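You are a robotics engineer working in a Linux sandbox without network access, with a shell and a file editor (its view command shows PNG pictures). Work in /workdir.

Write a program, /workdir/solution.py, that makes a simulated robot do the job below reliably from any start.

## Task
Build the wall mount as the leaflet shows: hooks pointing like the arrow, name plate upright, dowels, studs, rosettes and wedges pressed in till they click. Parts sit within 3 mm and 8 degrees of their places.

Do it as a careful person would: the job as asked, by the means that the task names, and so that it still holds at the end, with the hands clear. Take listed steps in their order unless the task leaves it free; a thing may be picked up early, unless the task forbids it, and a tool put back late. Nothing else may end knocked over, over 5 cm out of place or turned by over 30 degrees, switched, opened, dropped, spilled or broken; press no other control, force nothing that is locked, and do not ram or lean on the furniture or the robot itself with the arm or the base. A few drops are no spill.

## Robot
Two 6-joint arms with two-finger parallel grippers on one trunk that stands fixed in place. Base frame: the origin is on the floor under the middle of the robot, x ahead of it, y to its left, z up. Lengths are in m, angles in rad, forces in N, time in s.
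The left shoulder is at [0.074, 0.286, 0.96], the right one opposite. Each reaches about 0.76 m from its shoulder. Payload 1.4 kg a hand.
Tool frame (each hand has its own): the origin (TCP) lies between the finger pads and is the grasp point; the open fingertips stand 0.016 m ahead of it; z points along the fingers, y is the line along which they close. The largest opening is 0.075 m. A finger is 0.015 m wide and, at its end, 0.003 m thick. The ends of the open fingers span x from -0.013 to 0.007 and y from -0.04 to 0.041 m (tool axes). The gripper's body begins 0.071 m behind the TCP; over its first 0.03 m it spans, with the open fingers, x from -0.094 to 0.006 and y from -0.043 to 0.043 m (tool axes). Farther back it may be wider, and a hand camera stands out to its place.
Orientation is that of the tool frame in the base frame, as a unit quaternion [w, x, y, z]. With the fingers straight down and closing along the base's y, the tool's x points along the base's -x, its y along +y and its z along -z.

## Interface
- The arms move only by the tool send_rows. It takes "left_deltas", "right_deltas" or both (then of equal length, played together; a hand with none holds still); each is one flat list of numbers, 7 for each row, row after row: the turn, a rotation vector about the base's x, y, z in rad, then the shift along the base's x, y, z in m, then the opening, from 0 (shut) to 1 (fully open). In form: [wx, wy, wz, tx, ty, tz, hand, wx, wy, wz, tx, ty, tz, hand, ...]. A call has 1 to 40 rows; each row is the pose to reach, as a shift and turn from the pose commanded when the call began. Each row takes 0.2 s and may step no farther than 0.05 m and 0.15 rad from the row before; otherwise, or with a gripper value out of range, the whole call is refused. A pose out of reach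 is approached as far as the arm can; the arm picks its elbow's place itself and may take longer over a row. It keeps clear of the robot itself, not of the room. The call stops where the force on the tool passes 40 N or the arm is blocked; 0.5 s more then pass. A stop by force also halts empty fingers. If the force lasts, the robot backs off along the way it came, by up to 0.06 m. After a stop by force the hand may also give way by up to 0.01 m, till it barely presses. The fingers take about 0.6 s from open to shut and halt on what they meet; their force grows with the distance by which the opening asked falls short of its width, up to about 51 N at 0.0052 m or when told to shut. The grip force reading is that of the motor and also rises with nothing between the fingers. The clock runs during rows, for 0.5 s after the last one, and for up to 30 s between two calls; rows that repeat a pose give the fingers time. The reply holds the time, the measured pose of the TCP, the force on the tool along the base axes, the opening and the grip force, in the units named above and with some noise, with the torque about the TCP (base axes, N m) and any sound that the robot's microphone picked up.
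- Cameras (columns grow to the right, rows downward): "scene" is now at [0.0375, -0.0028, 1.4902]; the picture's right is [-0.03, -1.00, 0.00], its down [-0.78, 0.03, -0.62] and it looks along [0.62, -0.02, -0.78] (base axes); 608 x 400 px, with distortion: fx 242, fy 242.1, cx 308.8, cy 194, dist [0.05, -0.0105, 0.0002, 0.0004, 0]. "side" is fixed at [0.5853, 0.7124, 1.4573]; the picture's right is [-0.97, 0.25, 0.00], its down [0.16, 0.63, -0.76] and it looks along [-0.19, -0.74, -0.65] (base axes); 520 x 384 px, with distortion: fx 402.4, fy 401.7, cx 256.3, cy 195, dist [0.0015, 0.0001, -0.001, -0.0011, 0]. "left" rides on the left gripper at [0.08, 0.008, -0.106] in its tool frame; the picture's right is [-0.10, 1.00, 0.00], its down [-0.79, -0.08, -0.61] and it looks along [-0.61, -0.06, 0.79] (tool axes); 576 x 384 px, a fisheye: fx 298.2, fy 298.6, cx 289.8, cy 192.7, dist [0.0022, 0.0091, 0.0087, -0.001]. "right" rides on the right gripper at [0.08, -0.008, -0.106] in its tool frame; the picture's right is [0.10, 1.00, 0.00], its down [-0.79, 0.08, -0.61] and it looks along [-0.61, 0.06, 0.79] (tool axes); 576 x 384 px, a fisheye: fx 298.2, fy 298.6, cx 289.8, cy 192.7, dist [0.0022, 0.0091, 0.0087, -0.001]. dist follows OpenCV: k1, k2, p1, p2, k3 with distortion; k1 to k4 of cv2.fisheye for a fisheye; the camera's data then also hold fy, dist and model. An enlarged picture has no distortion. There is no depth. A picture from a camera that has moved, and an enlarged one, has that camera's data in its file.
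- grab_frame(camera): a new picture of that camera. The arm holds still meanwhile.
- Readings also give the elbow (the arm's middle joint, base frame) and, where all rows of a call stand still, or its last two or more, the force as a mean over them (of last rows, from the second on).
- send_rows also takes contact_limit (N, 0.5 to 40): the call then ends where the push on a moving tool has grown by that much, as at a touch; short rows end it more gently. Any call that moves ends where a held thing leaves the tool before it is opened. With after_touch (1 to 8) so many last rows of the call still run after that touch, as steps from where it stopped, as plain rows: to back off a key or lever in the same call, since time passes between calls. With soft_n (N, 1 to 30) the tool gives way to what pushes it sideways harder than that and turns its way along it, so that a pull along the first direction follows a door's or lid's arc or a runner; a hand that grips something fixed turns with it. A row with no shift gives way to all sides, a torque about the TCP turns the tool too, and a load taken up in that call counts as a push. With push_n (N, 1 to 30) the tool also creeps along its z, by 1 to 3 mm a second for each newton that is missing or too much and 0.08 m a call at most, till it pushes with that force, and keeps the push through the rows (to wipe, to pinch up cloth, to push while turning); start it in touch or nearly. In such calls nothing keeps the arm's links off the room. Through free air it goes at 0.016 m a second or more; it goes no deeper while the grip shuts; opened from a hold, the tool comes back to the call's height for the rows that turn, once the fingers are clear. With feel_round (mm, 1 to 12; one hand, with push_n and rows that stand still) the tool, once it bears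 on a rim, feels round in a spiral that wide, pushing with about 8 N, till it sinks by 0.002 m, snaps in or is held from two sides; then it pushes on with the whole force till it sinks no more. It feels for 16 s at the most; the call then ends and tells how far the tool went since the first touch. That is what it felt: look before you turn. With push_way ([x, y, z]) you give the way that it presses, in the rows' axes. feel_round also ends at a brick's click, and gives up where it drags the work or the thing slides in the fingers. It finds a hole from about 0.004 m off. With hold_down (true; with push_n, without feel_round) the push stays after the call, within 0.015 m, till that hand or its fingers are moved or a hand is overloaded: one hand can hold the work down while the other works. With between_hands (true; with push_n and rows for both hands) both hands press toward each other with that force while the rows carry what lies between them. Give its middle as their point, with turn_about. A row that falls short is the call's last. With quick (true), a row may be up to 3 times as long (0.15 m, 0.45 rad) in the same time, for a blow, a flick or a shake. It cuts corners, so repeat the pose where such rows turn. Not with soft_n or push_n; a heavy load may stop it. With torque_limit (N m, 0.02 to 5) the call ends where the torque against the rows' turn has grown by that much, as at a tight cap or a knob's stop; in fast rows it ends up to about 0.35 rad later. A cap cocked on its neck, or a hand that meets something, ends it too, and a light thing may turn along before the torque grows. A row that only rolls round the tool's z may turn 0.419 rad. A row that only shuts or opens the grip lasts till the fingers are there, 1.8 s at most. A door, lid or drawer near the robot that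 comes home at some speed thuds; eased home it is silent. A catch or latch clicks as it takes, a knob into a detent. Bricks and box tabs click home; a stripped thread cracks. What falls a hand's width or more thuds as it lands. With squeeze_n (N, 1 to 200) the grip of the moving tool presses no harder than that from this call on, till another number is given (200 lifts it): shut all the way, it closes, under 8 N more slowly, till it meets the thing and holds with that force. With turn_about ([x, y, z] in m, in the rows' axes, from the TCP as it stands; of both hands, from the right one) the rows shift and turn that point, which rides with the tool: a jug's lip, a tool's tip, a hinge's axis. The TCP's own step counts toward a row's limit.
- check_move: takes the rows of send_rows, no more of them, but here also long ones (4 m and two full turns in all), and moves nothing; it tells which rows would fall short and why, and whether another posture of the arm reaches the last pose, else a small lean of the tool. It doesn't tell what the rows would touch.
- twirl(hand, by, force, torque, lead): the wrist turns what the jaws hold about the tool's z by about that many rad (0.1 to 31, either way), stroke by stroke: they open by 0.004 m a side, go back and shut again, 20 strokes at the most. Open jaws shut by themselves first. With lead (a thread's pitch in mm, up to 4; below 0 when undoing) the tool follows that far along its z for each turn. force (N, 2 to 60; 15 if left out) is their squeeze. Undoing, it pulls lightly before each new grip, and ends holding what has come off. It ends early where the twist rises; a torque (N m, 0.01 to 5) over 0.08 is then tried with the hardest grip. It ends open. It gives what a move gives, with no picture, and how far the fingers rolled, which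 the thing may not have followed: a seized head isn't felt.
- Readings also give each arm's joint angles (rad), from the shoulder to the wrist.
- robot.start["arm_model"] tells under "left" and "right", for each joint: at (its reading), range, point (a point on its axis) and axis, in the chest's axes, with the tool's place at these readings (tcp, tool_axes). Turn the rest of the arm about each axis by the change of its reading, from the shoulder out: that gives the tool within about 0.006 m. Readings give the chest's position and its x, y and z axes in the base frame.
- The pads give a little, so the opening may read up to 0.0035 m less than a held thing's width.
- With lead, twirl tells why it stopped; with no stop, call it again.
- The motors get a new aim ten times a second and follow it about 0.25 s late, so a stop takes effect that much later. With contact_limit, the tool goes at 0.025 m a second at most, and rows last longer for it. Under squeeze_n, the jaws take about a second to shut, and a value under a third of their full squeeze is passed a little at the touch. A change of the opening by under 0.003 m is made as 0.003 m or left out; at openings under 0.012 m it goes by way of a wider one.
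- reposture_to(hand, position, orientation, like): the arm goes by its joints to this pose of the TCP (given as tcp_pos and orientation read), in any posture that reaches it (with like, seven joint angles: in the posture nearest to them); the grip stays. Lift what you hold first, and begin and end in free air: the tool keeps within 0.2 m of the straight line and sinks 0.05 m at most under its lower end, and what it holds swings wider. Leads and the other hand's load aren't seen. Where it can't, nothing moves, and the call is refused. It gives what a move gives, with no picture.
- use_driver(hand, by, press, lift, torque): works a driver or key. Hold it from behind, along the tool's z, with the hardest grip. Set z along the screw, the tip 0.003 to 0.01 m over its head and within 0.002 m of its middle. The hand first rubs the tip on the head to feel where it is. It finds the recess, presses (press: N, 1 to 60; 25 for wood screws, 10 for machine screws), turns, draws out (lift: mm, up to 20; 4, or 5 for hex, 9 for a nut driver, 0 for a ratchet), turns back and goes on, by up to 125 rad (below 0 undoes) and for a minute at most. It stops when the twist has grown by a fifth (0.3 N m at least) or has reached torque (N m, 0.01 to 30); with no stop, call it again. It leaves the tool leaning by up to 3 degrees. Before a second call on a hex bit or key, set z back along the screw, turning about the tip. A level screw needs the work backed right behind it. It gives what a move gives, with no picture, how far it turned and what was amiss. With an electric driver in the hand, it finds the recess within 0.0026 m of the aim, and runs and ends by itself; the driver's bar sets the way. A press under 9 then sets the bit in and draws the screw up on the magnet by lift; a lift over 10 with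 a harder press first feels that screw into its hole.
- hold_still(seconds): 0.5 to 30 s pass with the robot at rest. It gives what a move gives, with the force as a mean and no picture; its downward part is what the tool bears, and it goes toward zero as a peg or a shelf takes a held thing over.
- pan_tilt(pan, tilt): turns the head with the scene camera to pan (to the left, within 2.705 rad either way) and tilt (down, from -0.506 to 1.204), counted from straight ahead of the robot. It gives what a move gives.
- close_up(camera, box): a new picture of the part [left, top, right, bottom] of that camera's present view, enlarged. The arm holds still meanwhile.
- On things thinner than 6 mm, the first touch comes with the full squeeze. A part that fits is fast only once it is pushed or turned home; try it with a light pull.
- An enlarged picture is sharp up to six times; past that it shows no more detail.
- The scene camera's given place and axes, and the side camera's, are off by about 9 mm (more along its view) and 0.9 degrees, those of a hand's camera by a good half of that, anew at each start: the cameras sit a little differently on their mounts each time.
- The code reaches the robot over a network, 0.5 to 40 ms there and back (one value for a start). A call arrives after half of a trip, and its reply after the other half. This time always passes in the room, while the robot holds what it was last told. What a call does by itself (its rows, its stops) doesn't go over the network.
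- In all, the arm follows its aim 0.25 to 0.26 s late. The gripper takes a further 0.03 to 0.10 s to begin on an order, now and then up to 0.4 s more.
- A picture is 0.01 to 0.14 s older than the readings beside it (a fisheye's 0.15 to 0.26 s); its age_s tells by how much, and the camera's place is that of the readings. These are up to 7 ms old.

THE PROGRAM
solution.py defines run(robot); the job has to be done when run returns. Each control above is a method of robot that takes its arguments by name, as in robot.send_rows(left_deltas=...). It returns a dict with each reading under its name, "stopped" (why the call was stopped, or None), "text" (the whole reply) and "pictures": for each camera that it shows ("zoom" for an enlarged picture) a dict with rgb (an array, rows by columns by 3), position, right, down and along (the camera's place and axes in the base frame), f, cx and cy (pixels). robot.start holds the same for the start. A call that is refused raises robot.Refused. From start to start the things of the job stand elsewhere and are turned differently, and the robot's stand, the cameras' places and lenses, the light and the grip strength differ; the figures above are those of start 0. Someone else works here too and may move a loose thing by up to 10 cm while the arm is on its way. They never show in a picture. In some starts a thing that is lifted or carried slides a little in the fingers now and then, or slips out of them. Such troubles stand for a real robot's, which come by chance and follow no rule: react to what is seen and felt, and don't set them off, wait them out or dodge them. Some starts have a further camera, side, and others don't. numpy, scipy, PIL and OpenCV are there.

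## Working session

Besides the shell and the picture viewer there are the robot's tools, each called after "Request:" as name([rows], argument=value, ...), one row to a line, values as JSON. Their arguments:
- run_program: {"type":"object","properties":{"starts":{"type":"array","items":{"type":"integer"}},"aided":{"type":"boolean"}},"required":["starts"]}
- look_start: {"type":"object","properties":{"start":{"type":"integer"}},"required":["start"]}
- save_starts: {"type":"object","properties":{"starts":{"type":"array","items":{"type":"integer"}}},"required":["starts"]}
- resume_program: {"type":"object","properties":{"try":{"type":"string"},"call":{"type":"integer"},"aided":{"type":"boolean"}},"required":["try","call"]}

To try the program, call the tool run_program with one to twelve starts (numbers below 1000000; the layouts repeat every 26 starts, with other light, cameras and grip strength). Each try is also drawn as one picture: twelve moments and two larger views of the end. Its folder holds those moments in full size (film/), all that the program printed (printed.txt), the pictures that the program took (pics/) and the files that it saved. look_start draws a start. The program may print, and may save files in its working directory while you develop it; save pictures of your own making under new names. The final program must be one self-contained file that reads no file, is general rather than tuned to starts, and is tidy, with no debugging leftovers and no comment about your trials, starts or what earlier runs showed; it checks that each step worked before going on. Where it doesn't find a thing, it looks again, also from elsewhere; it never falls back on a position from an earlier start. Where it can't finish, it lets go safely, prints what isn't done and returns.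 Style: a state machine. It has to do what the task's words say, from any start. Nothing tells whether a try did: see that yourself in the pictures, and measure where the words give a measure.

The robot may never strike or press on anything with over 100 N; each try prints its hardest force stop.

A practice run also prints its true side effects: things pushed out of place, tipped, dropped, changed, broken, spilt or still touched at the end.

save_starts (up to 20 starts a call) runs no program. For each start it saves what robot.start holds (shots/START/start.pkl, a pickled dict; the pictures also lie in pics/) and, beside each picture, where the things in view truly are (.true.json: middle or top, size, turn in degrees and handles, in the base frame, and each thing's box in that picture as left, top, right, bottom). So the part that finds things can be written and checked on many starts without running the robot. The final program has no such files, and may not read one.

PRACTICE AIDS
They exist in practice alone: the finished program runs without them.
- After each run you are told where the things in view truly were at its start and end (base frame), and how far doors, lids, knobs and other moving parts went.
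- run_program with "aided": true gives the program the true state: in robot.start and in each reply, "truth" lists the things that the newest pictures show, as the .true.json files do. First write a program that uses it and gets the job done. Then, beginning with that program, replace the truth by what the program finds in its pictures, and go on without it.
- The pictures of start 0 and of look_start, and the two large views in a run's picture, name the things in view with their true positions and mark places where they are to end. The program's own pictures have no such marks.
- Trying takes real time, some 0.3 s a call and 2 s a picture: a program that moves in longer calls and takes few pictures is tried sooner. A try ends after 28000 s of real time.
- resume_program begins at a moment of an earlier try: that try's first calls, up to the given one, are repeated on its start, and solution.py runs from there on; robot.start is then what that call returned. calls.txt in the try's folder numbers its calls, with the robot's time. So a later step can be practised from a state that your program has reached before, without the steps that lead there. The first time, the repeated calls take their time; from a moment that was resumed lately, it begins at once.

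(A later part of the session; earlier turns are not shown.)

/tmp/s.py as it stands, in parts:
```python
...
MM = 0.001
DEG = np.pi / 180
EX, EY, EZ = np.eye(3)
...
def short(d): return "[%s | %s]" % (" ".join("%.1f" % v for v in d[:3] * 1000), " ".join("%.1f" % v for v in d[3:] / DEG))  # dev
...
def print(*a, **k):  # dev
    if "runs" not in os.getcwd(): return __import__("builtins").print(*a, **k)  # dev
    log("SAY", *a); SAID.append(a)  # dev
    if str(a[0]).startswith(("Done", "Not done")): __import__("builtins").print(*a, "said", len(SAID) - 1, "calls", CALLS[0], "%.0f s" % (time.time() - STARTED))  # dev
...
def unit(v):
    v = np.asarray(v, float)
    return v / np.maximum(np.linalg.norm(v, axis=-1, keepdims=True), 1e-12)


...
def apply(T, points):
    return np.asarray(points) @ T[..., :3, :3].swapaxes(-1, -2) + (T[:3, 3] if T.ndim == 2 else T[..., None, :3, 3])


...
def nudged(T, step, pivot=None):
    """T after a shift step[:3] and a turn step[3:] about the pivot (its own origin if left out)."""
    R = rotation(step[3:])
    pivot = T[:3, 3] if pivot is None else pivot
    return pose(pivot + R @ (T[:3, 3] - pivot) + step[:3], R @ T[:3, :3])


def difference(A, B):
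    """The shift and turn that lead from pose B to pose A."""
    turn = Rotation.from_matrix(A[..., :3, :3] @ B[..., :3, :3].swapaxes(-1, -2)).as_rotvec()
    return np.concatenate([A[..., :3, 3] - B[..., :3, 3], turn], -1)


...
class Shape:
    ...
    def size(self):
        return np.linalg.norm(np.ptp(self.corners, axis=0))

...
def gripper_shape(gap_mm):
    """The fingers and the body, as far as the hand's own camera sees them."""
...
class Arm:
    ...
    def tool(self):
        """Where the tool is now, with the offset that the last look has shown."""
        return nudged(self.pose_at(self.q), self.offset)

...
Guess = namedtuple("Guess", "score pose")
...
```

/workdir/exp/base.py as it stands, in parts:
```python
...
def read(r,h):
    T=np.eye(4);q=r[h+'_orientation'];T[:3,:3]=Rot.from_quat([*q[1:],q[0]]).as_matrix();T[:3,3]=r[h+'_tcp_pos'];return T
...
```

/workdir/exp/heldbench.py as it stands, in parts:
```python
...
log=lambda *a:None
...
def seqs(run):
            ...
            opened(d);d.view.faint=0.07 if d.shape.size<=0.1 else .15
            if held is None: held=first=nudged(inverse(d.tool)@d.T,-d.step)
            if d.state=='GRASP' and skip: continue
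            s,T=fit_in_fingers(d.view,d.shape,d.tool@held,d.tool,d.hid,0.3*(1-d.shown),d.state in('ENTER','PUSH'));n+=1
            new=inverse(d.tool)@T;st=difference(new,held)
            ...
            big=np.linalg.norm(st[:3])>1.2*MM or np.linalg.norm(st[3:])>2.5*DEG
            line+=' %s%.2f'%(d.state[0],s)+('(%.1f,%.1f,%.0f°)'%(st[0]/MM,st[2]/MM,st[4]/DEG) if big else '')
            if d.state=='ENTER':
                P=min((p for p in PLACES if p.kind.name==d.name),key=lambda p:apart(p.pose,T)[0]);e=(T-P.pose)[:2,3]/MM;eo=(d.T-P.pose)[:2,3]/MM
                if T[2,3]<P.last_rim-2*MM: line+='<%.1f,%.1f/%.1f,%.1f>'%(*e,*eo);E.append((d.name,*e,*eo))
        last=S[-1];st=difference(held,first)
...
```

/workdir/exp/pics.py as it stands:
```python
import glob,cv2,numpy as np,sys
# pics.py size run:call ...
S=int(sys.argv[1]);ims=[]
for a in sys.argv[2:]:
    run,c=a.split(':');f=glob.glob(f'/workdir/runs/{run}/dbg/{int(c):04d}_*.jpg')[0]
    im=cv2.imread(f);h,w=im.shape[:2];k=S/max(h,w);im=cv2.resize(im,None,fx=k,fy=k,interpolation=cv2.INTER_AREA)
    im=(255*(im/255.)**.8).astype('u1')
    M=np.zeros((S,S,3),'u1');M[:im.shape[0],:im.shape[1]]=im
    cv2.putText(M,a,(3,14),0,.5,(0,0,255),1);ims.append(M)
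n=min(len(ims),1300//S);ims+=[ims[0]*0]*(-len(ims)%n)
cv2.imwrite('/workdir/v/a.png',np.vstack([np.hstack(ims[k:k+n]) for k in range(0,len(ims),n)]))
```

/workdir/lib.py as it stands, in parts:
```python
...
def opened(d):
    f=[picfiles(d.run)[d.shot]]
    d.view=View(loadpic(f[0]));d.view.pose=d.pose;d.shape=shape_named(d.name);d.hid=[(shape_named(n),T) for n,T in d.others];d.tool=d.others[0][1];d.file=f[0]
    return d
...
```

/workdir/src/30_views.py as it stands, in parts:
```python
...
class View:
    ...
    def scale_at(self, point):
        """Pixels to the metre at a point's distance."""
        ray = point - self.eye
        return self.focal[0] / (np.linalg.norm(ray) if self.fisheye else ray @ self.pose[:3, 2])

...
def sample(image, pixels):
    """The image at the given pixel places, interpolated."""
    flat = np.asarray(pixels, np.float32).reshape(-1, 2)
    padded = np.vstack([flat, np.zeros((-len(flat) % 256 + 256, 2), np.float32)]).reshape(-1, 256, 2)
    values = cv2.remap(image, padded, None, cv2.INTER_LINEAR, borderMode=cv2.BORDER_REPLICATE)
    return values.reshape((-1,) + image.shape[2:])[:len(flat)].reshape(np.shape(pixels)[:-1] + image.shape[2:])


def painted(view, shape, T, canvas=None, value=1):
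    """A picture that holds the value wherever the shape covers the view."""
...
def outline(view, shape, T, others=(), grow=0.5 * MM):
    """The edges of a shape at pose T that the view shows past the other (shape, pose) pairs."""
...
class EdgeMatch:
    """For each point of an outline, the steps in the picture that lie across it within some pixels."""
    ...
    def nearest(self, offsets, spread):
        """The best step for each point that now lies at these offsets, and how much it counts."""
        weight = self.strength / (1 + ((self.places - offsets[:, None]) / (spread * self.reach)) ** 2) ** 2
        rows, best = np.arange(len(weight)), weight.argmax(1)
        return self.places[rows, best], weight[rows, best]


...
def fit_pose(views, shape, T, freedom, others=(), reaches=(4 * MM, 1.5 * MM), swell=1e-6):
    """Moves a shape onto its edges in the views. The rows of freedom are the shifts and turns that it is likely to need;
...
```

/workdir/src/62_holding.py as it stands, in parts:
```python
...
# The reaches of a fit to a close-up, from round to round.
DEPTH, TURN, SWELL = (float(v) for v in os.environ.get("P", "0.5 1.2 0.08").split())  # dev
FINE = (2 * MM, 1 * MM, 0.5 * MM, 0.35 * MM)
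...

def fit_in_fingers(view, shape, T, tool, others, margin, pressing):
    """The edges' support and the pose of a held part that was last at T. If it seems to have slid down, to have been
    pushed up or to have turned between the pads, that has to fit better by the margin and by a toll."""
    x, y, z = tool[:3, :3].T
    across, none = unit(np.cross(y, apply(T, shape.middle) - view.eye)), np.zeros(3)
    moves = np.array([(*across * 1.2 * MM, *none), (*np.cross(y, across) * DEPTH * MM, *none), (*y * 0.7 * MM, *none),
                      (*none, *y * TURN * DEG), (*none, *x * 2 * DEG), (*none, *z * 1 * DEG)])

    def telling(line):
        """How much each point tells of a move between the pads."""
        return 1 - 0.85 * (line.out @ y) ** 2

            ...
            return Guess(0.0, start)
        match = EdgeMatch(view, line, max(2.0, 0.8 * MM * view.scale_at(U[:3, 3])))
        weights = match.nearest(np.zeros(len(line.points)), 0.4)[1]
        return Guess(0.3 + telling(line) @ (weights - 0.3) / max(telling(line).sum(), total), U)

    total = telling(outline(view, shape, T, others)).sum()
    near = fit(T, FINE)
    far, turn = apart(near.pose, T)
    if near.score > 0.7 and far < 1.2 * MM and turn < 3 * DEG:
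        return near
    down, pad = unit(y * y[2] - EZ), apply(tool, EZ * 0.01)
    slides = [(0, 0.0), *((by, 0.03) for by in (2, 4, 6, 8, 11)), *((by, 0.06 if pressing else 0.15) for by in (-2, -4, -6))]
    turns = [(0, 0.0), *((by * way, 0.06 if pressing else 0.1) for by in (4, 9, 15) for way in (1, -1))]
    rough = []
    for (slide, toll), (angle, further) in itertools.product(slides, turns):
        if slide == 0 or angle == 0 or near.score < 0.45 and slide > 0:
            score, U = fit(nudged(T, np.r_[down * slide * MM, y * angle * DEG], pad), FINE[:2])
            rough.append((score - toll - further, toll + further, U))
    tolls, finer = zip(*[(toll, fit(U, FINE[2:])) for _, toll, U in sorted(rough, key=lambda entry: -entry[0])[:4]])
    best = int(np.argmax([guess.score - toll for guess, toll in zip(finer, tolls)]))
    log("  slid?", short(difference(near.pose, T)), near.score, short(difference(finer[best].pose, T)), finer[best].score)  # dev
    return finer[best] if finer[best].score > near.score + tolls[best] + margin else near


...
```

```bash
cd /workdir; awk '/^  #/{c=substr($1,2)+0} c>=834 && c<=864 && /^look|^refit|^miss|^held|^==|t[0-9]+ right/' runs/016_start28/log.txt | cut -c1-130; python3 exp/pics.py 430 016_start28:836 016_start28:839 016_start28:848
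```

```text
  #834 t1131 right 19  at [  -8.8 -378.4  112.4] F [-2.9, 0.1, 0.3] gap 31.8/0
look right False 429 0.836 [-1.6 1.9 1.4 | 0.1 -0.6 -0.0]
refit wedge [-0.3 0.0 0.2 | -0.3 0.3 0.2] 0.617 at [  -5.2 -378.1    0.2]
  #837 t1134 right 8 {'contact_limit': 20} at [  -7.4 -378.8   62.8] F [-1.5, -0.2, 0.5] gap 31.8/0
look right False 338 0.793 [0.5 -0.7 0.3 | -0.0 0.1 -0.1]
refit wedge [-0.3 -0.1 0.3 | -0.0 0.1 -0.2] 0.693 at [  -5.5 -378.2    0.5]
== GRASP wedge 1536 s, cpu 153, 447 MB
  #840 t1138 right 10 {'contact_limit': 15} at [  -6.6 -378.8   35.1] F [-1.9, -0.2, -1.1] gap 31.8/0
look right False 266 0.803 [0.5 -0.1 0.0 | -0.0 0.1 0.0]
miss [0.7 0.2 1.8 | 0.5 0.1 -0.3]
  #842 t1140 right 10 {'contact_limit': 15} at [  -9.1 -379.    32.4] F [0.7, 0.1, -1.2] gap 31.8/0
look right False 256 0.81 [0.1 -0.7 -0.2 | -0.0 -0.0 -0.1]
miss [-1.6 -0.7 -1.1 | 0.2 0.4 -0.1]
  #844 t1143 right 10 {'contact_limit': 15} at [  -7.2 -378.4   34.1] F [1.5, -0.9, 0.2] gap 31.8/0
look right False 259 0.795 [-0.4 -0.7 -0.2 | 0.0 -0.0 -0.1]
miss [-0.2 -0.7 0.2 | 0.2 0.5 -0.1]
  #846 t1145 right 2  at [  -7.5 -378.4   33.8] F [-0.8, -0.6, 0.0] gap 17.1/53
look right False 257 0.786 [0.1 0.1 -0.1 | -0.0 0.1 -0.0]
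held [-3.5 -0.1 -2.1 | 0.3 -5.4 -0.1] 0.764 0.943 at [  -1.9 -378.8    2.5] axis [-5.1  0.3]
== CARRY wedge 1550 s, cpu 154, 447 MB
  #849 t1151 right 25  at [-146.3   -1.1   47.6] F [3.6, 1.9, -0.2] gap 17.1/53
== ALIGN wedge 1559 s, cpu 154, 447 MB
look right False 676 0.722 [3.6 1.6 2.1 | 0.5 -1.1 -0.0]
held [4.7 -0.4 -3.3 | 0.1 3.2 0.1] 0.855 0.971 at [-143.2    0.3   20.7] axis [ 2.1 -0.2]
== CARRY wedge 1562 s, cpu 155, 447 MB
  #852 t1157 right 24  at [-148.7   -1.7   42.6] F [0.3, 0.0, 0.2] gap 17.1/53
== ALIGN wedge 1569 s, cpu 155, 447 MB
look right False 374 0.751 [1.1 -2.0 -2.1 | -0.2 -0.1 -0.3]
held [0.0 -0.0 -0.0 | -0.1 -0.0 0.0] 0.865 0.972 at [-147.6   -3.1   11.4] axis [0.2 0.3]
miss [-1.6 -3.1 8.4 | -0.3 0.2 -0.5]
  #855 t1160 right 11 {'contact_limit': 12} at [-148.9    1.9   35.4] F [0.5, 1.3, 3.6] gap 17.1/53
look right False 337 0.728 [-1.8 1.4 0.4 | -0.1 0.1 0.3]
held [0.1 -0.0 -0.1 | -0.0 0.0 -0.0] 0.85 0.976 at [-149.6    1.8    4.8] axis [0.3 0.3]
miss [-3.6 1.8 1.8 | -0.3 0.3 0.2]
  #858 t1164 right 11 {'contact_limit': 12} at [-147.3    0.3   34.9] F [0.9, 2.5, 6.0] gap 17.1/53
look right False 364 0.742 [0.2 0.2 0.4 | 0.0 0.0 0.1]
held [-0.0 0.0 0.0 | -0.1 -0.0 0.0] 0.841 0.976 at [-147.6    0.9    4.7] axis [-0.1 -0.2]
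miss [-1.6 0.9 1.7 | 0.2 -0.1 0.1]
== ENTER wedge 1587 s, cpu 156, 447 MB
== PUSH wedge 1587 s, cpu 156, 447 MB
  #861 t1166 right 9 {'contact_limit': 16} at [-146.7    0.    33.7] F [-2.1, -0.2, 9.7] gap 17.1/53
look right False 361 0.737 [-0.1 0.4 1.1 | 0.0 -0.1 0.0]
held [-0.0 -0.0 -0.0 | 0.0 -0.0 -0.1] 0.861 0.976 at [-147.2    0.7    4.7] axis [0.2 0.3]
== RECOVER wedge 1595 s, cpu 156, 447 MB
  #864 t1167 right 2  at [-146.6    0.    33.7] F [-1.9, -0.5, 9.9] gap 17.1/53
== CARRY wedge 1598 s, cpu 156, 447 MB
```

View /workdir/v/a.png

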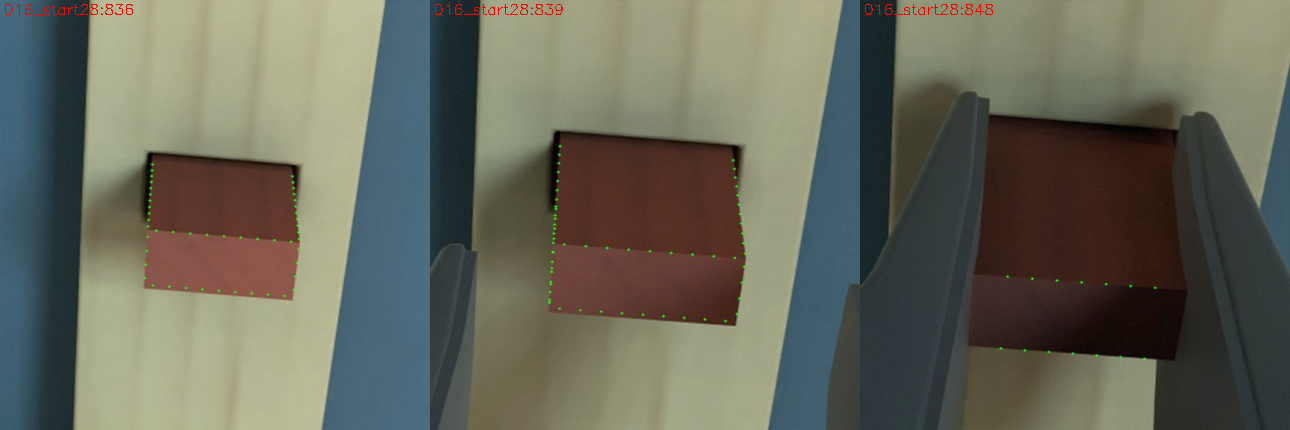

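```bash
cd /workdir; python3 - <<'E'
import sys; sys.path.insert(0,'/workdir'); from ed import *
sub('62_holding.py','DEPTH, TURN, SWELL = (float(v) for v in os.environ.get("P", "0.5 1.2 0.08").split())','DEPTH, TURN, SWELL, TELL, GOOD, TOLL, WIDER = (float(v) for v in os.environ.get("P", "0.5 1.2 0.05 0.6 0.58 0.07 0.8").split())')
sub('62_holding.py','1 - 0.85 * (line','1 - TELL * (line')
sub('62_holding.py','near.score > 0.7 and far < 1.2 * MM and turn < 3 * DEG','near.score > GOOD and far < 1.2 * MM and turn < 3 * DEG')
sub('62_holding.py','near.score + tolls[best] + margin','near.score + tolls[best] + margin + TOLL')
sub('exp/heldbench.py',"            if held is None:","            d.hid[0]=(gripper_shape(d.others[0][0]+WIDER),d.tool)\n            if held is None:")
sub('exp/heldbench.py',"if T[2,3]<P.last_rim-2*MM:","if d.T[2,3]<P.last_rim-2*MM and np.abs(eo).max()<20:")
E
for P in "0.5 1.2 0.05 0.6 0.58 0.07 0.8" "0.8 2 0.05 0.6 0.58 0.07 0.8" "0.3 0.8 0.05 0.6 0.58 0.07 0.8" "0.5 1.2 0.05 0.3 0.58 0.03 0.8"; do echo $P; P=$P ./py exp/heldbench.py hook,wedge 1 > /tmp/hb_${P// /_}.txt & if (( $(jobs -r | wc -l) >= 2 )); then wait -n; fi; done; wait; for f in /tmp/hb_*; do echo $f; grep -E "^SUM" $f; done; grep -E "°\)|^28 848" /tmp/hb_0.5_1.2_0.05_0.6_0.58_0.07_0.8.txt | cut -c1-210
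```

```text
0.5 1.2 0.05 0.6 0.58 0.07 0.8
0.8 2 0.05 0.6 0.58 0.07 0.8
0.3 0.8 0.05 0.6 0.58 0.07 0.8
0.5 1.2 0.05 0.3 0.58 0.03 0.8
/tmp/hb_0.3_0.8_0.05_0.6_0.58_0.07_0.8.txt
SUM hook 17 xy [2.24 1.03 1.28 1.04] 22 z (array([0.11, 0.58]), array([0.91, 0.8 ]))
SUM wedge 5 xy [0.52 0.42 0.6  0.41] 5 z (array([0.48, 1.72]), array([0.43, 1.42]))
/tmp/hb_0.5_1.2_0.05_0.3_0.58_0.03_0.8.txt
SUM hook 17 xy [4.5  0.98 1.28 1.04] 22 z (array([-1.32,  0.58]), array([5.93, 0.8 ]))
SUM wedge 5 xy [0.37 0.39 0.6  0.41] 5 z (array([0.67, 1.72]), array([0.48, 1.42]))
/tmp/hb_0.5_1.2_0.05_0.6_0.58_0.07_0.8.txt
SUM hook 17 xy [2.94 0.93 1.28 1.04] 22 z (array([-1.43,  0.58]), array([5.51, 0.8 ]))
SUM wedge 5 xy [0.37 0.39 0.6  0.41] 5 z (array([0.67, 1.72]), array([0.48, 1.42]))
/tmp/hb_0.8_2_0.05_0.6_0.58_0.07_0.8.txt
SUM hook 17 xy [1.74 0.92 1.28 1.04] 22 z (array([-1.44,  0.58]), array([5.38, 0.8 ]))
SUM wedge 5 xy [0.27 0.39 0.6  0.41] 5 z (array([1.08, 1.72]), array([0.39, 1.42]))
26 596 hook  A0.76 A0.67 A0.57 A0.54 A0.68(3.5,6.0,0°) A0.62 A0.63 A0.73(4.5,9.8,0°) A0.56(-7.0,3.9,-9°) A0.63(2.5,7.3,-0°) A0.64 A0.68 A0.69 E0.60<10.7,-0.8/-1.1,-0.8> P0.61 | net 1.6,26.5,-7.3° old 2.3,0.9,7.
26 708 hook  A0.66 A0.62 A0.82(1.8,4.3,0°) A0.88(-1.5,1.0,-2°) A0.77 A0.70 A0.65 E0.73<0.4,0.4/-0.4,0.4> P0.77 | net 0.3,4.9,-0.2° old 1.1,4.1,-0.3° | z 19.2 old 19.8
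26 783 hook  A0.82 A0.69 A0.58 A0.73(-2.2,0.1,-3°) A0.76 E0.80<2.5,-0.9/-0.6,-0.8> P0.83 | net -2.8,0.7,-3.1° old -0.1,-0.3,-0.2° | z 17.3 old 18.5
26 896 wedge  A0.81(-0.5,-0.4,-0°) A0.84 A0.88 A0.87 A0.85 E0.84 P0.83 | net -0.1,-0.6,0.3° old -0.1,-0.6,0.3° | z 0.6 old 0.6
27 456 hook  A0.72(-1.0,-0.9,0°) A0.81 A0.81 A0.83 A0.85 A0.82 A0.83 E0.78<-1.8,0.7/-1.8,0.9> P0.74 | net -0.2,-2.2,-0.1° old -0.6,-1.7,-0.2° | z 20.4 old 19.9
27 550 hook  A0.76(1.4,-2.5,2°) A0.77 A0.84 P0.86 | net 0.6,-0.5,-1.1° old 0.7,-0.7,-1.5° | z 0.1 old 0.0
27 624 hook  A0.61 A0.63 A0.53 P0.83(1.5,-2.1,1°) | net 0.6,-1.8,0.2° old 0.4,-1.5,-0.8° | z 0.7 old 0.8
27 657 hook  A0.70 A0.71(1.4,11.4,1°) A0.89 A0.79 E0.82<-2.3,-1.2/-1.8,-1.2> P0.75 | net 1.2,12.1,0.6° old 0.6,0.0,0.7° | z 6.5 old 18.6
27 731 wedge  A0.95(-0.0,-0.5,1°) | net -0.0,-0.5,0.5° old 0.2,-0.8,0.5° 
27 855 wedge  A0.88(-0.4,-0.7,1°) A0.58 | net -0.2,-1.2,1.5° old 0.1,-1.5,2.2° 
28 536 hook  A0.64 A0.53 A0.83(1.0,-1.6,4°) A0.77 A0.76 | net 0.3,-1.7,4.2° old 0.4,-2.0,4.6° 
28 726 hook  A0.68(0.8,-2.9,3°) A0.66 A0.67 E0.73<-1.1,-1.2/-1.8,2.0> P0.71 | net 1.0,-2.4,1.9° old -0.7,0.0,0.5° | z 18.0 old 18.6
28 848 wedge  A0.58 A0.72 A0.66 A0.67 P0.67 A0.67 A0.70 A0.63 A0.64 P0.65 | net -1.0,-1.1,-0.0° old 1.3,-5.6,-2.3° | z -0.2 old 4.5
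28 905 wedge  A0.69(1.3,1.3,1°) A0.79 | net 1.1,1.7,1.1° old 0.4,3.3,2.3° 
34 693 hook  A0.67(-1.7,0.5,-1°) A0.72 A0.74 E0.72<-1.2,-0.4/-1.2,-0.5> P0.69 | net -2.0,1.0,-1.4° old -2.1,1.1,-1.3° | z 19.7 old 19.7
71 693 hook  A0.85(-0.7,1.7,0°) A0.85 A0.85 E0.88<-0.1,0.3/-0.1,-0.6> P0.89 | net -0.6,1.7,0.5° old -0.2,2.1,1.0° | z 18.3 old 18.2
```

```bash
cd /workdir; cat > exp/tex.py <<'E'
exec(open('exp/heldbench.py').read().split('kinds=')[0])
def same(view,earlier,shape,T,fingers,s=0.25):
    mask=painted(view,shape,T)
    painted(view,*fingers,canvas=mask,value=0)
    scale=view.scale_at(T[:3,3])*MM
    mask=cv2.erode(mask,None,iterations=int(scale*1.0)+1)>0
    k=earlier.focal[0]/view.focal[0]
    grid=np.stack(np.meshgrid(np.arange(view.size[0]),np.arange(view.size[1])),-1)
    px=((grid-view.middle)*k+earlier.middle).astype(np.float32)
    old=cv2.remap(earlier.light,px,None,cv2.INTER_LINEAR,borderMode=cv2.BORDER_REPLICATE)
    out=[]
    for im in (view.light,old):
        g=np.log(im.sum(2)+0.02)
        g=cv2.GaussianBlur(g,(0,0),max(scale*0.7,1),sigmaY=max(scale*s,.8))
        d=cv2.Sobel(g,cv2.CV_32F,0,2)
        d=d/(np.sqrt(cv2.GaussianBlur(d*d,(0,0),scale*2))+1e-6)
        out.append(d)
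    n=lambda a,b:np.corrcoef(a[mask],b[mask])[0,1]
    return n(*out),max(n(out[0],np.roll(out[1],int(w*scale),0)) for w in (-3,-2.5,-2,-1.5,-1,-.6,.6,1,1.5,2,2.5,3))
for run in sorted(r.split('/')[-1] for r in glob.glob('runs/016_*')):
    if run[-2:] not in sys.argv[2].split(','): continue
    for S in seqs(run):
        if S[0].name not in sys.argv[1].split(','): continue
        line='';last=None
        for d in S:
            opened(d)
            if last: line+=' %s%.2f/%.2f'%(d.state[0],*same(d.view,last.view,d.shape,d.T,d.hid[0]))
            last=d
        print(run[-2:],S[0].call,S[0].name,line)
E
./py exp/tex.py hook 26,27,28,34,71 | cut -c1-170; ./py exp/tex.py dowel,stud,rosette,wedge,plate,batten 26,28 | cut -c1-110
```

```text
26 596 hook  A0.28/0.08 A0.38/0.11 A0.39/0.14 A0.36/0.16 A0.26/0.10 A0.27/0.13 A0.34/0.10 A0.00/0.15 A0.25/0.12 A0.36/0.13 A0.24/0.14 A0.29/0.13 A0.29/0.19 E0.21/0.08 P0.
26 663 hook  A0.31/0.18 A0.33/0.21 A0.35/0.18 A0.30/0.17 A0.34/0.25 E0.26/0.10 P0.25/0.24
26 708 hook  A-0.00/0.05 A0.51/0.22 A0.42/0.16 A0.42/0.17 A0.48/0.17 A0.55/0.16 A0.56/0.14 E0.42/0.13 P0.33/0.20
26 757 hook  A0.61/0.06 A0.65/0.03 P0.64/0.25
26 783 hook  A0.39/0.18 A0.41/0.18 A0.55/0.12 A0.53/0.13 A0.54/0.14 E0.49/0.14 P0.42/0.18
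27 456 hook  A0.43/0.10 A0.50/0.02 A0.54/0.02 A0.53/0.05 A0.55/0.02 A0.55/0.03 A0.53/0.04 E0.47/0.03 P0.48/0.07
27 505 hook  A0.20/0.09 A0.17/0.11 A0.21/0.10 A0.22/0.11 A0.22/0.10
27 550 hook  A0.24/0.13 A0.12/0.11 A0.15/0.09 P0.17/0.05
27 584 hook  A0.38/0.16 A0.40/0.10 A0.44/0.10 A0.45/0.09 E0.39/0.13 P0.30/0.20
27 624 hook  A0.30/0.16 A0.15/0.12 A0.20/0.10 P0.14/0.07
27 657 hook  A0.24/0.05 A0.27/0.17 A0.45/0.05 A0.36/0.16 E0.41/0.07 P0.33/0.21
28 536 hook  A0.30/0.12 A0.35/0.21 A0.40/0.13 A0.43/0.12 A0.51/0.12
28 585 hook  A0.18/0.12 A0.28/0.02 A0.26/0.02 A0.20/0.08 E0.29/0.02 P0.14/0.11
28 625 hook  A0.46/0.14 A0.55/0.15 P0.55/0.15
28 654 hook  A0.35/0.09 A0.45/0.12 A0.50/0.06 A0.51/0.06 A0.50/0.08 E0.44/0.08 P0.37/0.15
28 695 hook  A0.45/0.14 A0.62/0.17 P0.62/0.14
28 726 hook  A0.47/0.23 A0.39/0.18 A0.33/0.21 E0.28/0.12 P0.39/0.26
34 571 hook  A0.34/0.19 A0.28/0.20 A0.30/0.23 A0.32/0.24 A0.34/0.23 A0.46/0.15 A0.48/0.17 E0.28/0.10 P0.54/0.12
34 620 hook  A0.36/0.26 A0.45/0.20 A0.42/0.22 E0.28/0.17 P0.34/0.22
34 659 hook  A0.41/0.18 A0.49/0.30 E0.53/0.22 P0.50/0.26
34 693 hook  A0.44/0.28 A0.58/0.24 A0.52/0.28 E0.48/0.21 P0.48/0.33
71 656 hook  A0.27/0.14 A0.46/0.19 A0.53/0.15 E0.37/0.10 P0.46/0.12
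71 693 hook  A0.02/0.05 A0.02/0.09 A0.03/0.07 E0.07/0.02 P0.02/0.09
71 733 hook  A0.31/0.11 A0.33/0.10 E0.23/0.14 P0.28/0.11
71 783 hook  A0.25/0.08 A0.21/0.12 A0.27/0.18 A0.24/0.15 A0.25/0.15 A0.26/0.11
26 57 dowel  A-0.03/0.09 A0.07/0.11 A0.18/0.08 A0.14/0.07 E0.25/0.14 A0.25/0.07 A0.22/0.06 A0.07/0.11 E0.07/0.
26 117 dowel  A0.22/0.04 A0.26/0.06 A0.59/0.12 A0.18/0.14 A0.33/0.12 E0.22/0.10
26 156 dowel  A0.49/0.07 A0.80/0.05 E0.63/0.11
26 188 dowel  A0.49/0.08 A0.74/0.09 A0.89/0.10 E0.85/0.09
26 220 batten  A0.28/0.18 A0.12/0.28 A0.38/0.21 E0.26/0.14 P0.34/0.19
26 250 batten 
26 270 batten  A0.07/0.05 A0.19/0.11 A0.31/0.21 E0.16/0.08 P0.23/0.19
26 303 plate  A0.45/0.09 A0.45/0.10 A0.51/0.10 A0.53/0.10 P0.48/0.10
26 342 stud  A0.23/0.06 A0.95/0.01 A0.97/0.01 A0.97/0.03 A0.98/0.01 E0.67/0.03
26 381 stud  A0.99/0.01 A1.00/0.05 A1.00/0.04 A1.00/0.04 A1.00/0.04 E1.00/0.05 A0.99/0.05 A1.00/0.04 E0.99/0.0
26 440 rosette  A0.15/0.09 A0.23/0.08 A0.27/0.09 E0.27/0.11
26 492 rosette  A0.78/0.04 A0.91/0.02 A0.92/0.01 P0.91/0.00
26 526 rosette  A-0.33/0.26 A0.44/0.08 P0.62/0.04
26 561 rosette  A0.04/0.04 A0.46/0.17 A0.47/0.12 E0.44/0.14
26 828 wedge  A0.15/0.10 A0.13/0.05 A0.28/0.06 E0.18/0.05
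26 861 wedge  A0.12/0.05 A-0.05/0.09 A0.16/0.08
26 896 wedge  A0.06/0.14 A0.19/0.13 A0.02/0.10 A0.22/0.14 A0.11/0.08 E-0.00/0.10 P0.52/0.03
26 968 wedge  A0.02/0.08
26 1000 wedge  A0.14/0.10
28 57 dowel  A0.12/0.11 A0.23/0.09 A0.14/0.15 A0.51/0.05 E0.17/0.11
28 95 dowel  A-0.06/0.11 A0.18/0.11 A0.17/0.11 A0.13/0.09 A0.08/0.12 A0.17/0.07 E0.21/0.03
28 139 dowel  A0.59/0.09 A0.84/0.05 A0.93/0.04 A0.94/0.01 E0.65/0.15
28 175 dowel  A0.42/0.14 A0.64/0.11 P0.72/0.02
28 208 dowel  A-0.04/0.29 A0.93/0.02 A0.92/0.10 E0.94/-0.01
28 241 batten  A0.27/0.16 A0.33/0.17 A0.41/0.28 A0.38/0.24 A0.42/0.23 E0.26/0.13 P0.31/0.17
28 275 batten  A0.14/0.10 A0.29/0.18 A0.26/0.19 E0.16/0.09 P0.23/0.17
28 306 plate  A0.61/0.07 A0.64/0.09 A0.64/0.09 A0.67/0.08 A0.69/0.10 A0.69/0.10 A0.69/0.11 P0.69/0.10
28 354 plate  A0.42/0.07 A0.40/0.07 A0.50/0.10 A0.46/0.07 P0.43/0.10
28 393 stud  A0.70/0.07 A0.90/0.07 A0.82/0.07 A0.90/0.05 E0.67/0.06
28 429 stud  A0.80/0.19 A0.93/0.08 E0.81/0.16
28 462 rosette  A0.33/0.16 A0.54/0.12 A0.57/0.11 E0.55/0.08
28 497 rosette  A0.25/0.11 A0.36/0.16 A0.43/0.09 A0.54/0.00 A0.50/0.03 E0.50/0.03
28 763 wedge  A0.16/0.14 A0.41/0.03 A0.47/0.03 A0.44/0.05 E0.24/0.06
28 799 wedge  A0.11/0.05 A0.31/0.05 A0.23/0.01 A0.37/0.05 A0.36/0.08 A0.41/0.06 A0.38/0.08 A0.27/0.04
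28 848 wedge  A0.15/0.08 A-0.33/0.22 A0.49/0.06 A0.73/0.06 P0.77/0.06 A-0.25/0.17 A0.32/0.07 A0.57/0.05 A0.72/
28 905 wedge  A0.16/0.09 A0.10/0.05
28 949 wedge  A0.03/0.13
```

```bash
cd /workdir; python3 - <<'E'
import sys; sys.path.insert(0,'/workdir'); from ed import *
fn('62_holding.py','fit_in_fingers','''
def keeps_still(view, earlier, shape, T, fingers):
    """Whether the grain of a held part shows just where it did in an earlier picture of the hand's camera."""
    scale = view.scale_at(T[:3, 3]) * MM
    inside = cv2.erode(painted(view, *fingers, painted(view, shape, T), 0), None, iterations=int(scale) + 1) > 0
    pixels = np.stack(np.meshgrid(*map(np.arange, view.size)), -1)
    grains = []
    for light in (view.light, sample(earlier.light, (pixels - view.middle) / view.focal * earlier.focal + earlier.middle)):
        smooth = cv2.GaussianBlur(np.log(light.sum(2) + 0.02), (0, 0), max(scale * 0.7, 1), sigmaY=max(scale / 4, 0.8))
        bends = cv2.Sobel(smooth, cv2.CV_32F, 0, 2)
        grains.append(bends / np.sqrt(cv2.GaussianBlur(bends * bends, (0, 0), scale * 2) + 1e-12) * inside)
    here, *aside = ((grains[0] * np.roll(grains[1], int(by * scale), 0)).sum() / (inside.sum() + 200)
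                    for by in (0, *np.outer((0.6, 1, 1.5, 2, 2.5, 3), (1, -1)).ravel()))
    return here > max(max(aside) + 0.04, 0.14)


def fit_in_fingers(view, shape, T, tool, others, slides, margin):
    """The edges' support and the pose of a held part that was last at T. If it seems to have made one of the slides
    down the pads, or a turn between them, that has to fit better by the margin and by a toll."""
    x, y, z = tool[:3, :3].T
    across, none = unit(np.cross(y, apply(T, shape.middle) - view.eye)), np.zeros(3)
    moves = np.array([(*across * 1.2 * MM, *none), (*np.cross(y, across) * DEPTH * MM, *none), (*y * 0.7 * MM, *none),
                      (*none, *y * TURN * DEG), (*none, *x * 2 * DEG), (*none, *z * 1 * DEG)])

    def telling(line):
        """How much each point tells of a move between the pads."""
        return 1 - 0.6 * (line.out @ y) ** 2

    def fit(start, reaches):
        U, _ = fit_pose([view], shape, start, moves, others, reaches, 0.05 * MM + shape.rounding * 0.3)
        line = outline(view, shape, U, others)
        if len(line.points) < 8:
            return Guess(0.0, start)
        match = EdgeMatch(view, line, max(2.0, 0.8 * MM * view.scale_at(U[:3, 3])))
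        weights = match.nearest(np.zeros(len(line.points)), 0.4)[1]
        return Guess(0.3 + telling(line) @ (weights - 0.3) / max(telling(line).sum(), total), U)

    total = telling(outline(view, shape, T, others)).sum()
    near = fit(T, FINE)
    if near.score > (0.7 if slides else 0.42):
        return near
    down, pad = unit(y * y[2] - EZ), apply(tool, EZ * 0.01)
    rough = []
    for slide, angle in itertools.product((0, *slides), (0, 4, -4, 9, -9, 15, -15)):
        if slide * angle == 0 or near.score < 0.4:
            toll = margin + 0.012 * abs(slide) + (0.15 if angle else 0.03)
            score, U = fit(nudged(T, np.r_[down * slide * MM, y * angle * DEG], pad), FINE[:2])
            rough.append((score - toll, toll, U))
    finer = [(toll, fit(U, FINE[2:])) for _, toll, U in sorted(rough, key=lambda entry: -entry[0])[:4]]
    log("  slid?", slides[:1], short(difference(near.pose, T)), near.score, *[(short(difference(g.pose, T)), round(float(g.score - t), 2)) for t, g in finer[:1]])  # dev
    return max([(0, near), *finer], key=lambda entry: entry[1].score - entry[0])[1]
''')
sub('62_holding.py','DEPTH, TURN, SWELL, TELL, GOOD, TOLL, WIDER = (float(v) for v in os.environ.get("P", "0.5 1.2 0.05 0.6 0.58 0.07 0.8").split())','DEPTH, TURN, WIDER = (float(v) for v in os.environ.get("P", "0.5 1.2 0.8").split())')
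sub('exp/heldbench.py',"            if d.state=='GRASP' and skip: continue\n","            if d.state=='GRASP': before=d.view; continue\n            still=keeps_still(d.view,before,d.shape,d.tool@held,d.hid[0]);before=d.view\n")
sub('exp/heldbench.py',"0.3*(1-d.shown),d.state in('ENTER','PUSH'))","() if still else (2,4,6,8,11)+((-2,-4,-6) if d.state in('ENTER','PUSH') else ()),0.3*(1-d.shown))")
sub('exp/heldbench.py',"' %s%.2f'%(d.state[0],s)","' %s%.2f'%(d.state[0].lower() if still else d.state[0],s)")
E
rm /tmp/hb_*; for P in "0.5 1.2 0.8" "0.35 0.8 0.8"; do P=$P ./py exp/heldbench.py hook,wedge,dowel,stud,rosette,plate,batten 1 > /tmp/hb_${P// /_}.txt & done; wait; for f in /tmp/hb_*; do echo $f; grep -E "^SUM|^cpu|Error" $f; done; grep -E "°\)|0\.[0-4][0-9] " /tmp/hb_0.5_1.2_0.8.txt | grep -v SUM | cut -c1-220
```

```text
/tmp/hb_0.35_0.8_0.8.txt
cpu 0.10081070933060556
SUM hook 17 xy [1.2  1.   1.28 1.04] 22 z (array([0.19, 0.58]), array([0.73, 0.8 ]))
SUM wedge 5 xy [0.49 0.42 0.6  0.41] 5 z (array([0.53, 1.72]), array([0.43, 1.42]))
SUM dowel 24 xy [0.24 0.5  0.46 0.44] 1 z (array([0.81, 0.88]), array([0., 0.]))
SUM stud 9 xy [0.33 0.31 0.35 0.34] 2 z (array([1.32, 1.31]), array([0.11, 0.17]))
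SUM rosette 10 xy [0.4  0.3  0.4  0.34] 4 z (array([0.39, 0.38]), array([0.26, 0.26]))
SUM plate 0 xy  8 z (array([0.26, 0.32]), array([0.48, 0.52]))
SUM batten 12 xy [0.56 0.56 0.55 0.58] 12 z (array([0.29, 0.31]), array([0.52, 0.52]))
/tmp/hb_0.5_1.2_0.8.txt
cpu 0.10077371575777413
SUM hook 17 xy [2.2  0.9  1.28 1.04] 22 z (array([0.05, 0.58]), array([0.95, 0.8 ]))
SUM wedge 5 xy [0.37 0.39 0.6  0.41] 5 z (array([0.67, 1.72]), array([0.48, 1.42]))
SUM dowel 24 xy [0.27 0.67 0.46 0.44] 1 z (array([0.83, 0.88]), array([0., 0.]))
SUM stud 9 xy [0.33 0.3  0.35 0.34] 2 z (array([1.34, 1.31]), array([0.1 , 0.17]))
SUM rosette 10 xy [0.4  0.32 0.4  0.34] 4 z (array([0.39, 0.38]), array([0.26, 0.26]))
SUM plate 0 xy  8 z (array([0.25, 0.32]), array([0.49, 0.52]))
SUM batten 12 xy [0.56 0.56 0.55 0.58] 12 z (array([0.3 , 0.31]), array([0.52, 0.52]))
26 596 hook  a0.76 a0.67 a0.57 a0.54 a0.52 a0.45 a0.50 A0.75(-3.2,5.3,-9°) a0.76 a0.63 a0.74 a0.88 a0.79 e0.84<7.7,-0.8/-1.1,-0.8> p0.85 | net -4.8,6.2,-9.3° old 2.3,0.9,7.3° | z 16.3 old 21.0
26 708 hook  A0.81(-0.0,4.9,-1°) a0.83 a0.90 a0.73 a0.65 a0.64 a0.61 e0.68<0.4,0.4/-0.4,0.4> p0.70 | net 0.2,5.0,0.0° old 1.1,4.1,-0.3° | z 19.1 old 19.8
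26 783 hook  a0.82 a0.69 a0.58 a0.55 a0.50 e0.46<0.5,-0.7/-0.6,-0.8> p0.47 | net -1.0,0.7,0.1° old -0.1,-0.3,-0.2° | z 17.6 old 18.5
26 896 wedge  A0.81(-0.5,-0.4,-0°) A0.84 A0.88 A0.87 A0.85 E0.84 p0.83 | net -0.1,-0.6,0.3° old -0.1,-0.6,0.3° | z 0.6 old 0.6
27 360 rosette  A0.74(-0.8,-1.4,-0°) a0.85 a0.87 a0.86 a0.90 e0.74<0.4,0.4/0.4,0.5> | net -0.1,-2.5,-1.9° old -0.0,-2.8,-2.5° 
27 456 hook  a0.72(-1.0,-0.9,0°) a0.81 a0.81 a0.83 a0.85 a0.82 a0.83 e0.78<-1.8,0.7/-1.8,0.9> p0.74 | net -0.2,-2.2,-0.1° old -0.6,-1.7,-0.2° | z 20.4 old 19.9
27 550 hook  a0.55 A0.75(1.5,-2.5,2°) A0.84 P0.85 | net 0.6,-0.6,-0.9° old 0.7,-0.7,-1.5° | z 0.1 old 0.0
27 624 hook  a0.61 A0.63 A0.73(1.2,-1.9,2°) P0.84 | net 0.2,-1.3,-0.4° old 0.4,-1.5,-0.8° | z 0.8 old 0.8
27 731 wedge  A0.95(-0.0,-0.5,1°) | net -0.0,-0.5,0.5° old 0.2,-0.8,0.5° 
27 855 wedge  A0.88(-0.4,-0.7,1°) A0.58 | net -0.2,-1.2,1.5° old 0.1,-1.5,2.2° 
28 208 dowel  a0.51 a0.48 a0.38 e0.33(0.5,0.3,1°)<0.8,-3.1/0.9,0.1> | net 0.9,0.6,2.6° old -1.9,0.1,0.1° 
28 726 hook  a0.47 a0.46 a0.70(1.2,-2.9,3°) e0.72<-1.2,-1.0/-1.8,2.0> p0.67 | net 0.9,-2.3,1.9° old -0.7,0.0,0.5° | z 18.0 old 18.6
28 905 wedge  a0.69(1.3,1.3,1°) A0.79 | net 1.1,1.7,1.1° old 0.4,3.3,2.3° 
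34 322 stud  a0.90(0.2,-0.1,0°) a0.90 a0.93 a0.92 a0.92 e0.91<-0.2,0.1/-0.3,0.1> | net 0.2,-0.2,0.1° old 0.3,-0.3,0.1° 
34 693 hook  a0.67(-1.7,0.5,-1°) a0.72 a0.74 e0.72<-1.2,-0.4/-1.2,-0.5> p0.69 | net -2.0,1.0,-1.4° old -2.1,1.1,-1.3° | z 19.7 old 19.7
71 580 rosette  A0.89(1.1,0.3,0°) a0.93 a0.88 p0.89 | net 1.2,0.2,0.1° old 1.1,0.3,0.1° | z 0.8 old 0.8
71 693 hook  A0.85(-0.7,1.7,0°) A0.85 A0.85 E0.88<-0.1,0.3/-0.1,-0.6> P0.89 | net -0.6,1.7,0.5° old -0.2,2.1,1.0° | z 18.3 old 18.2
```

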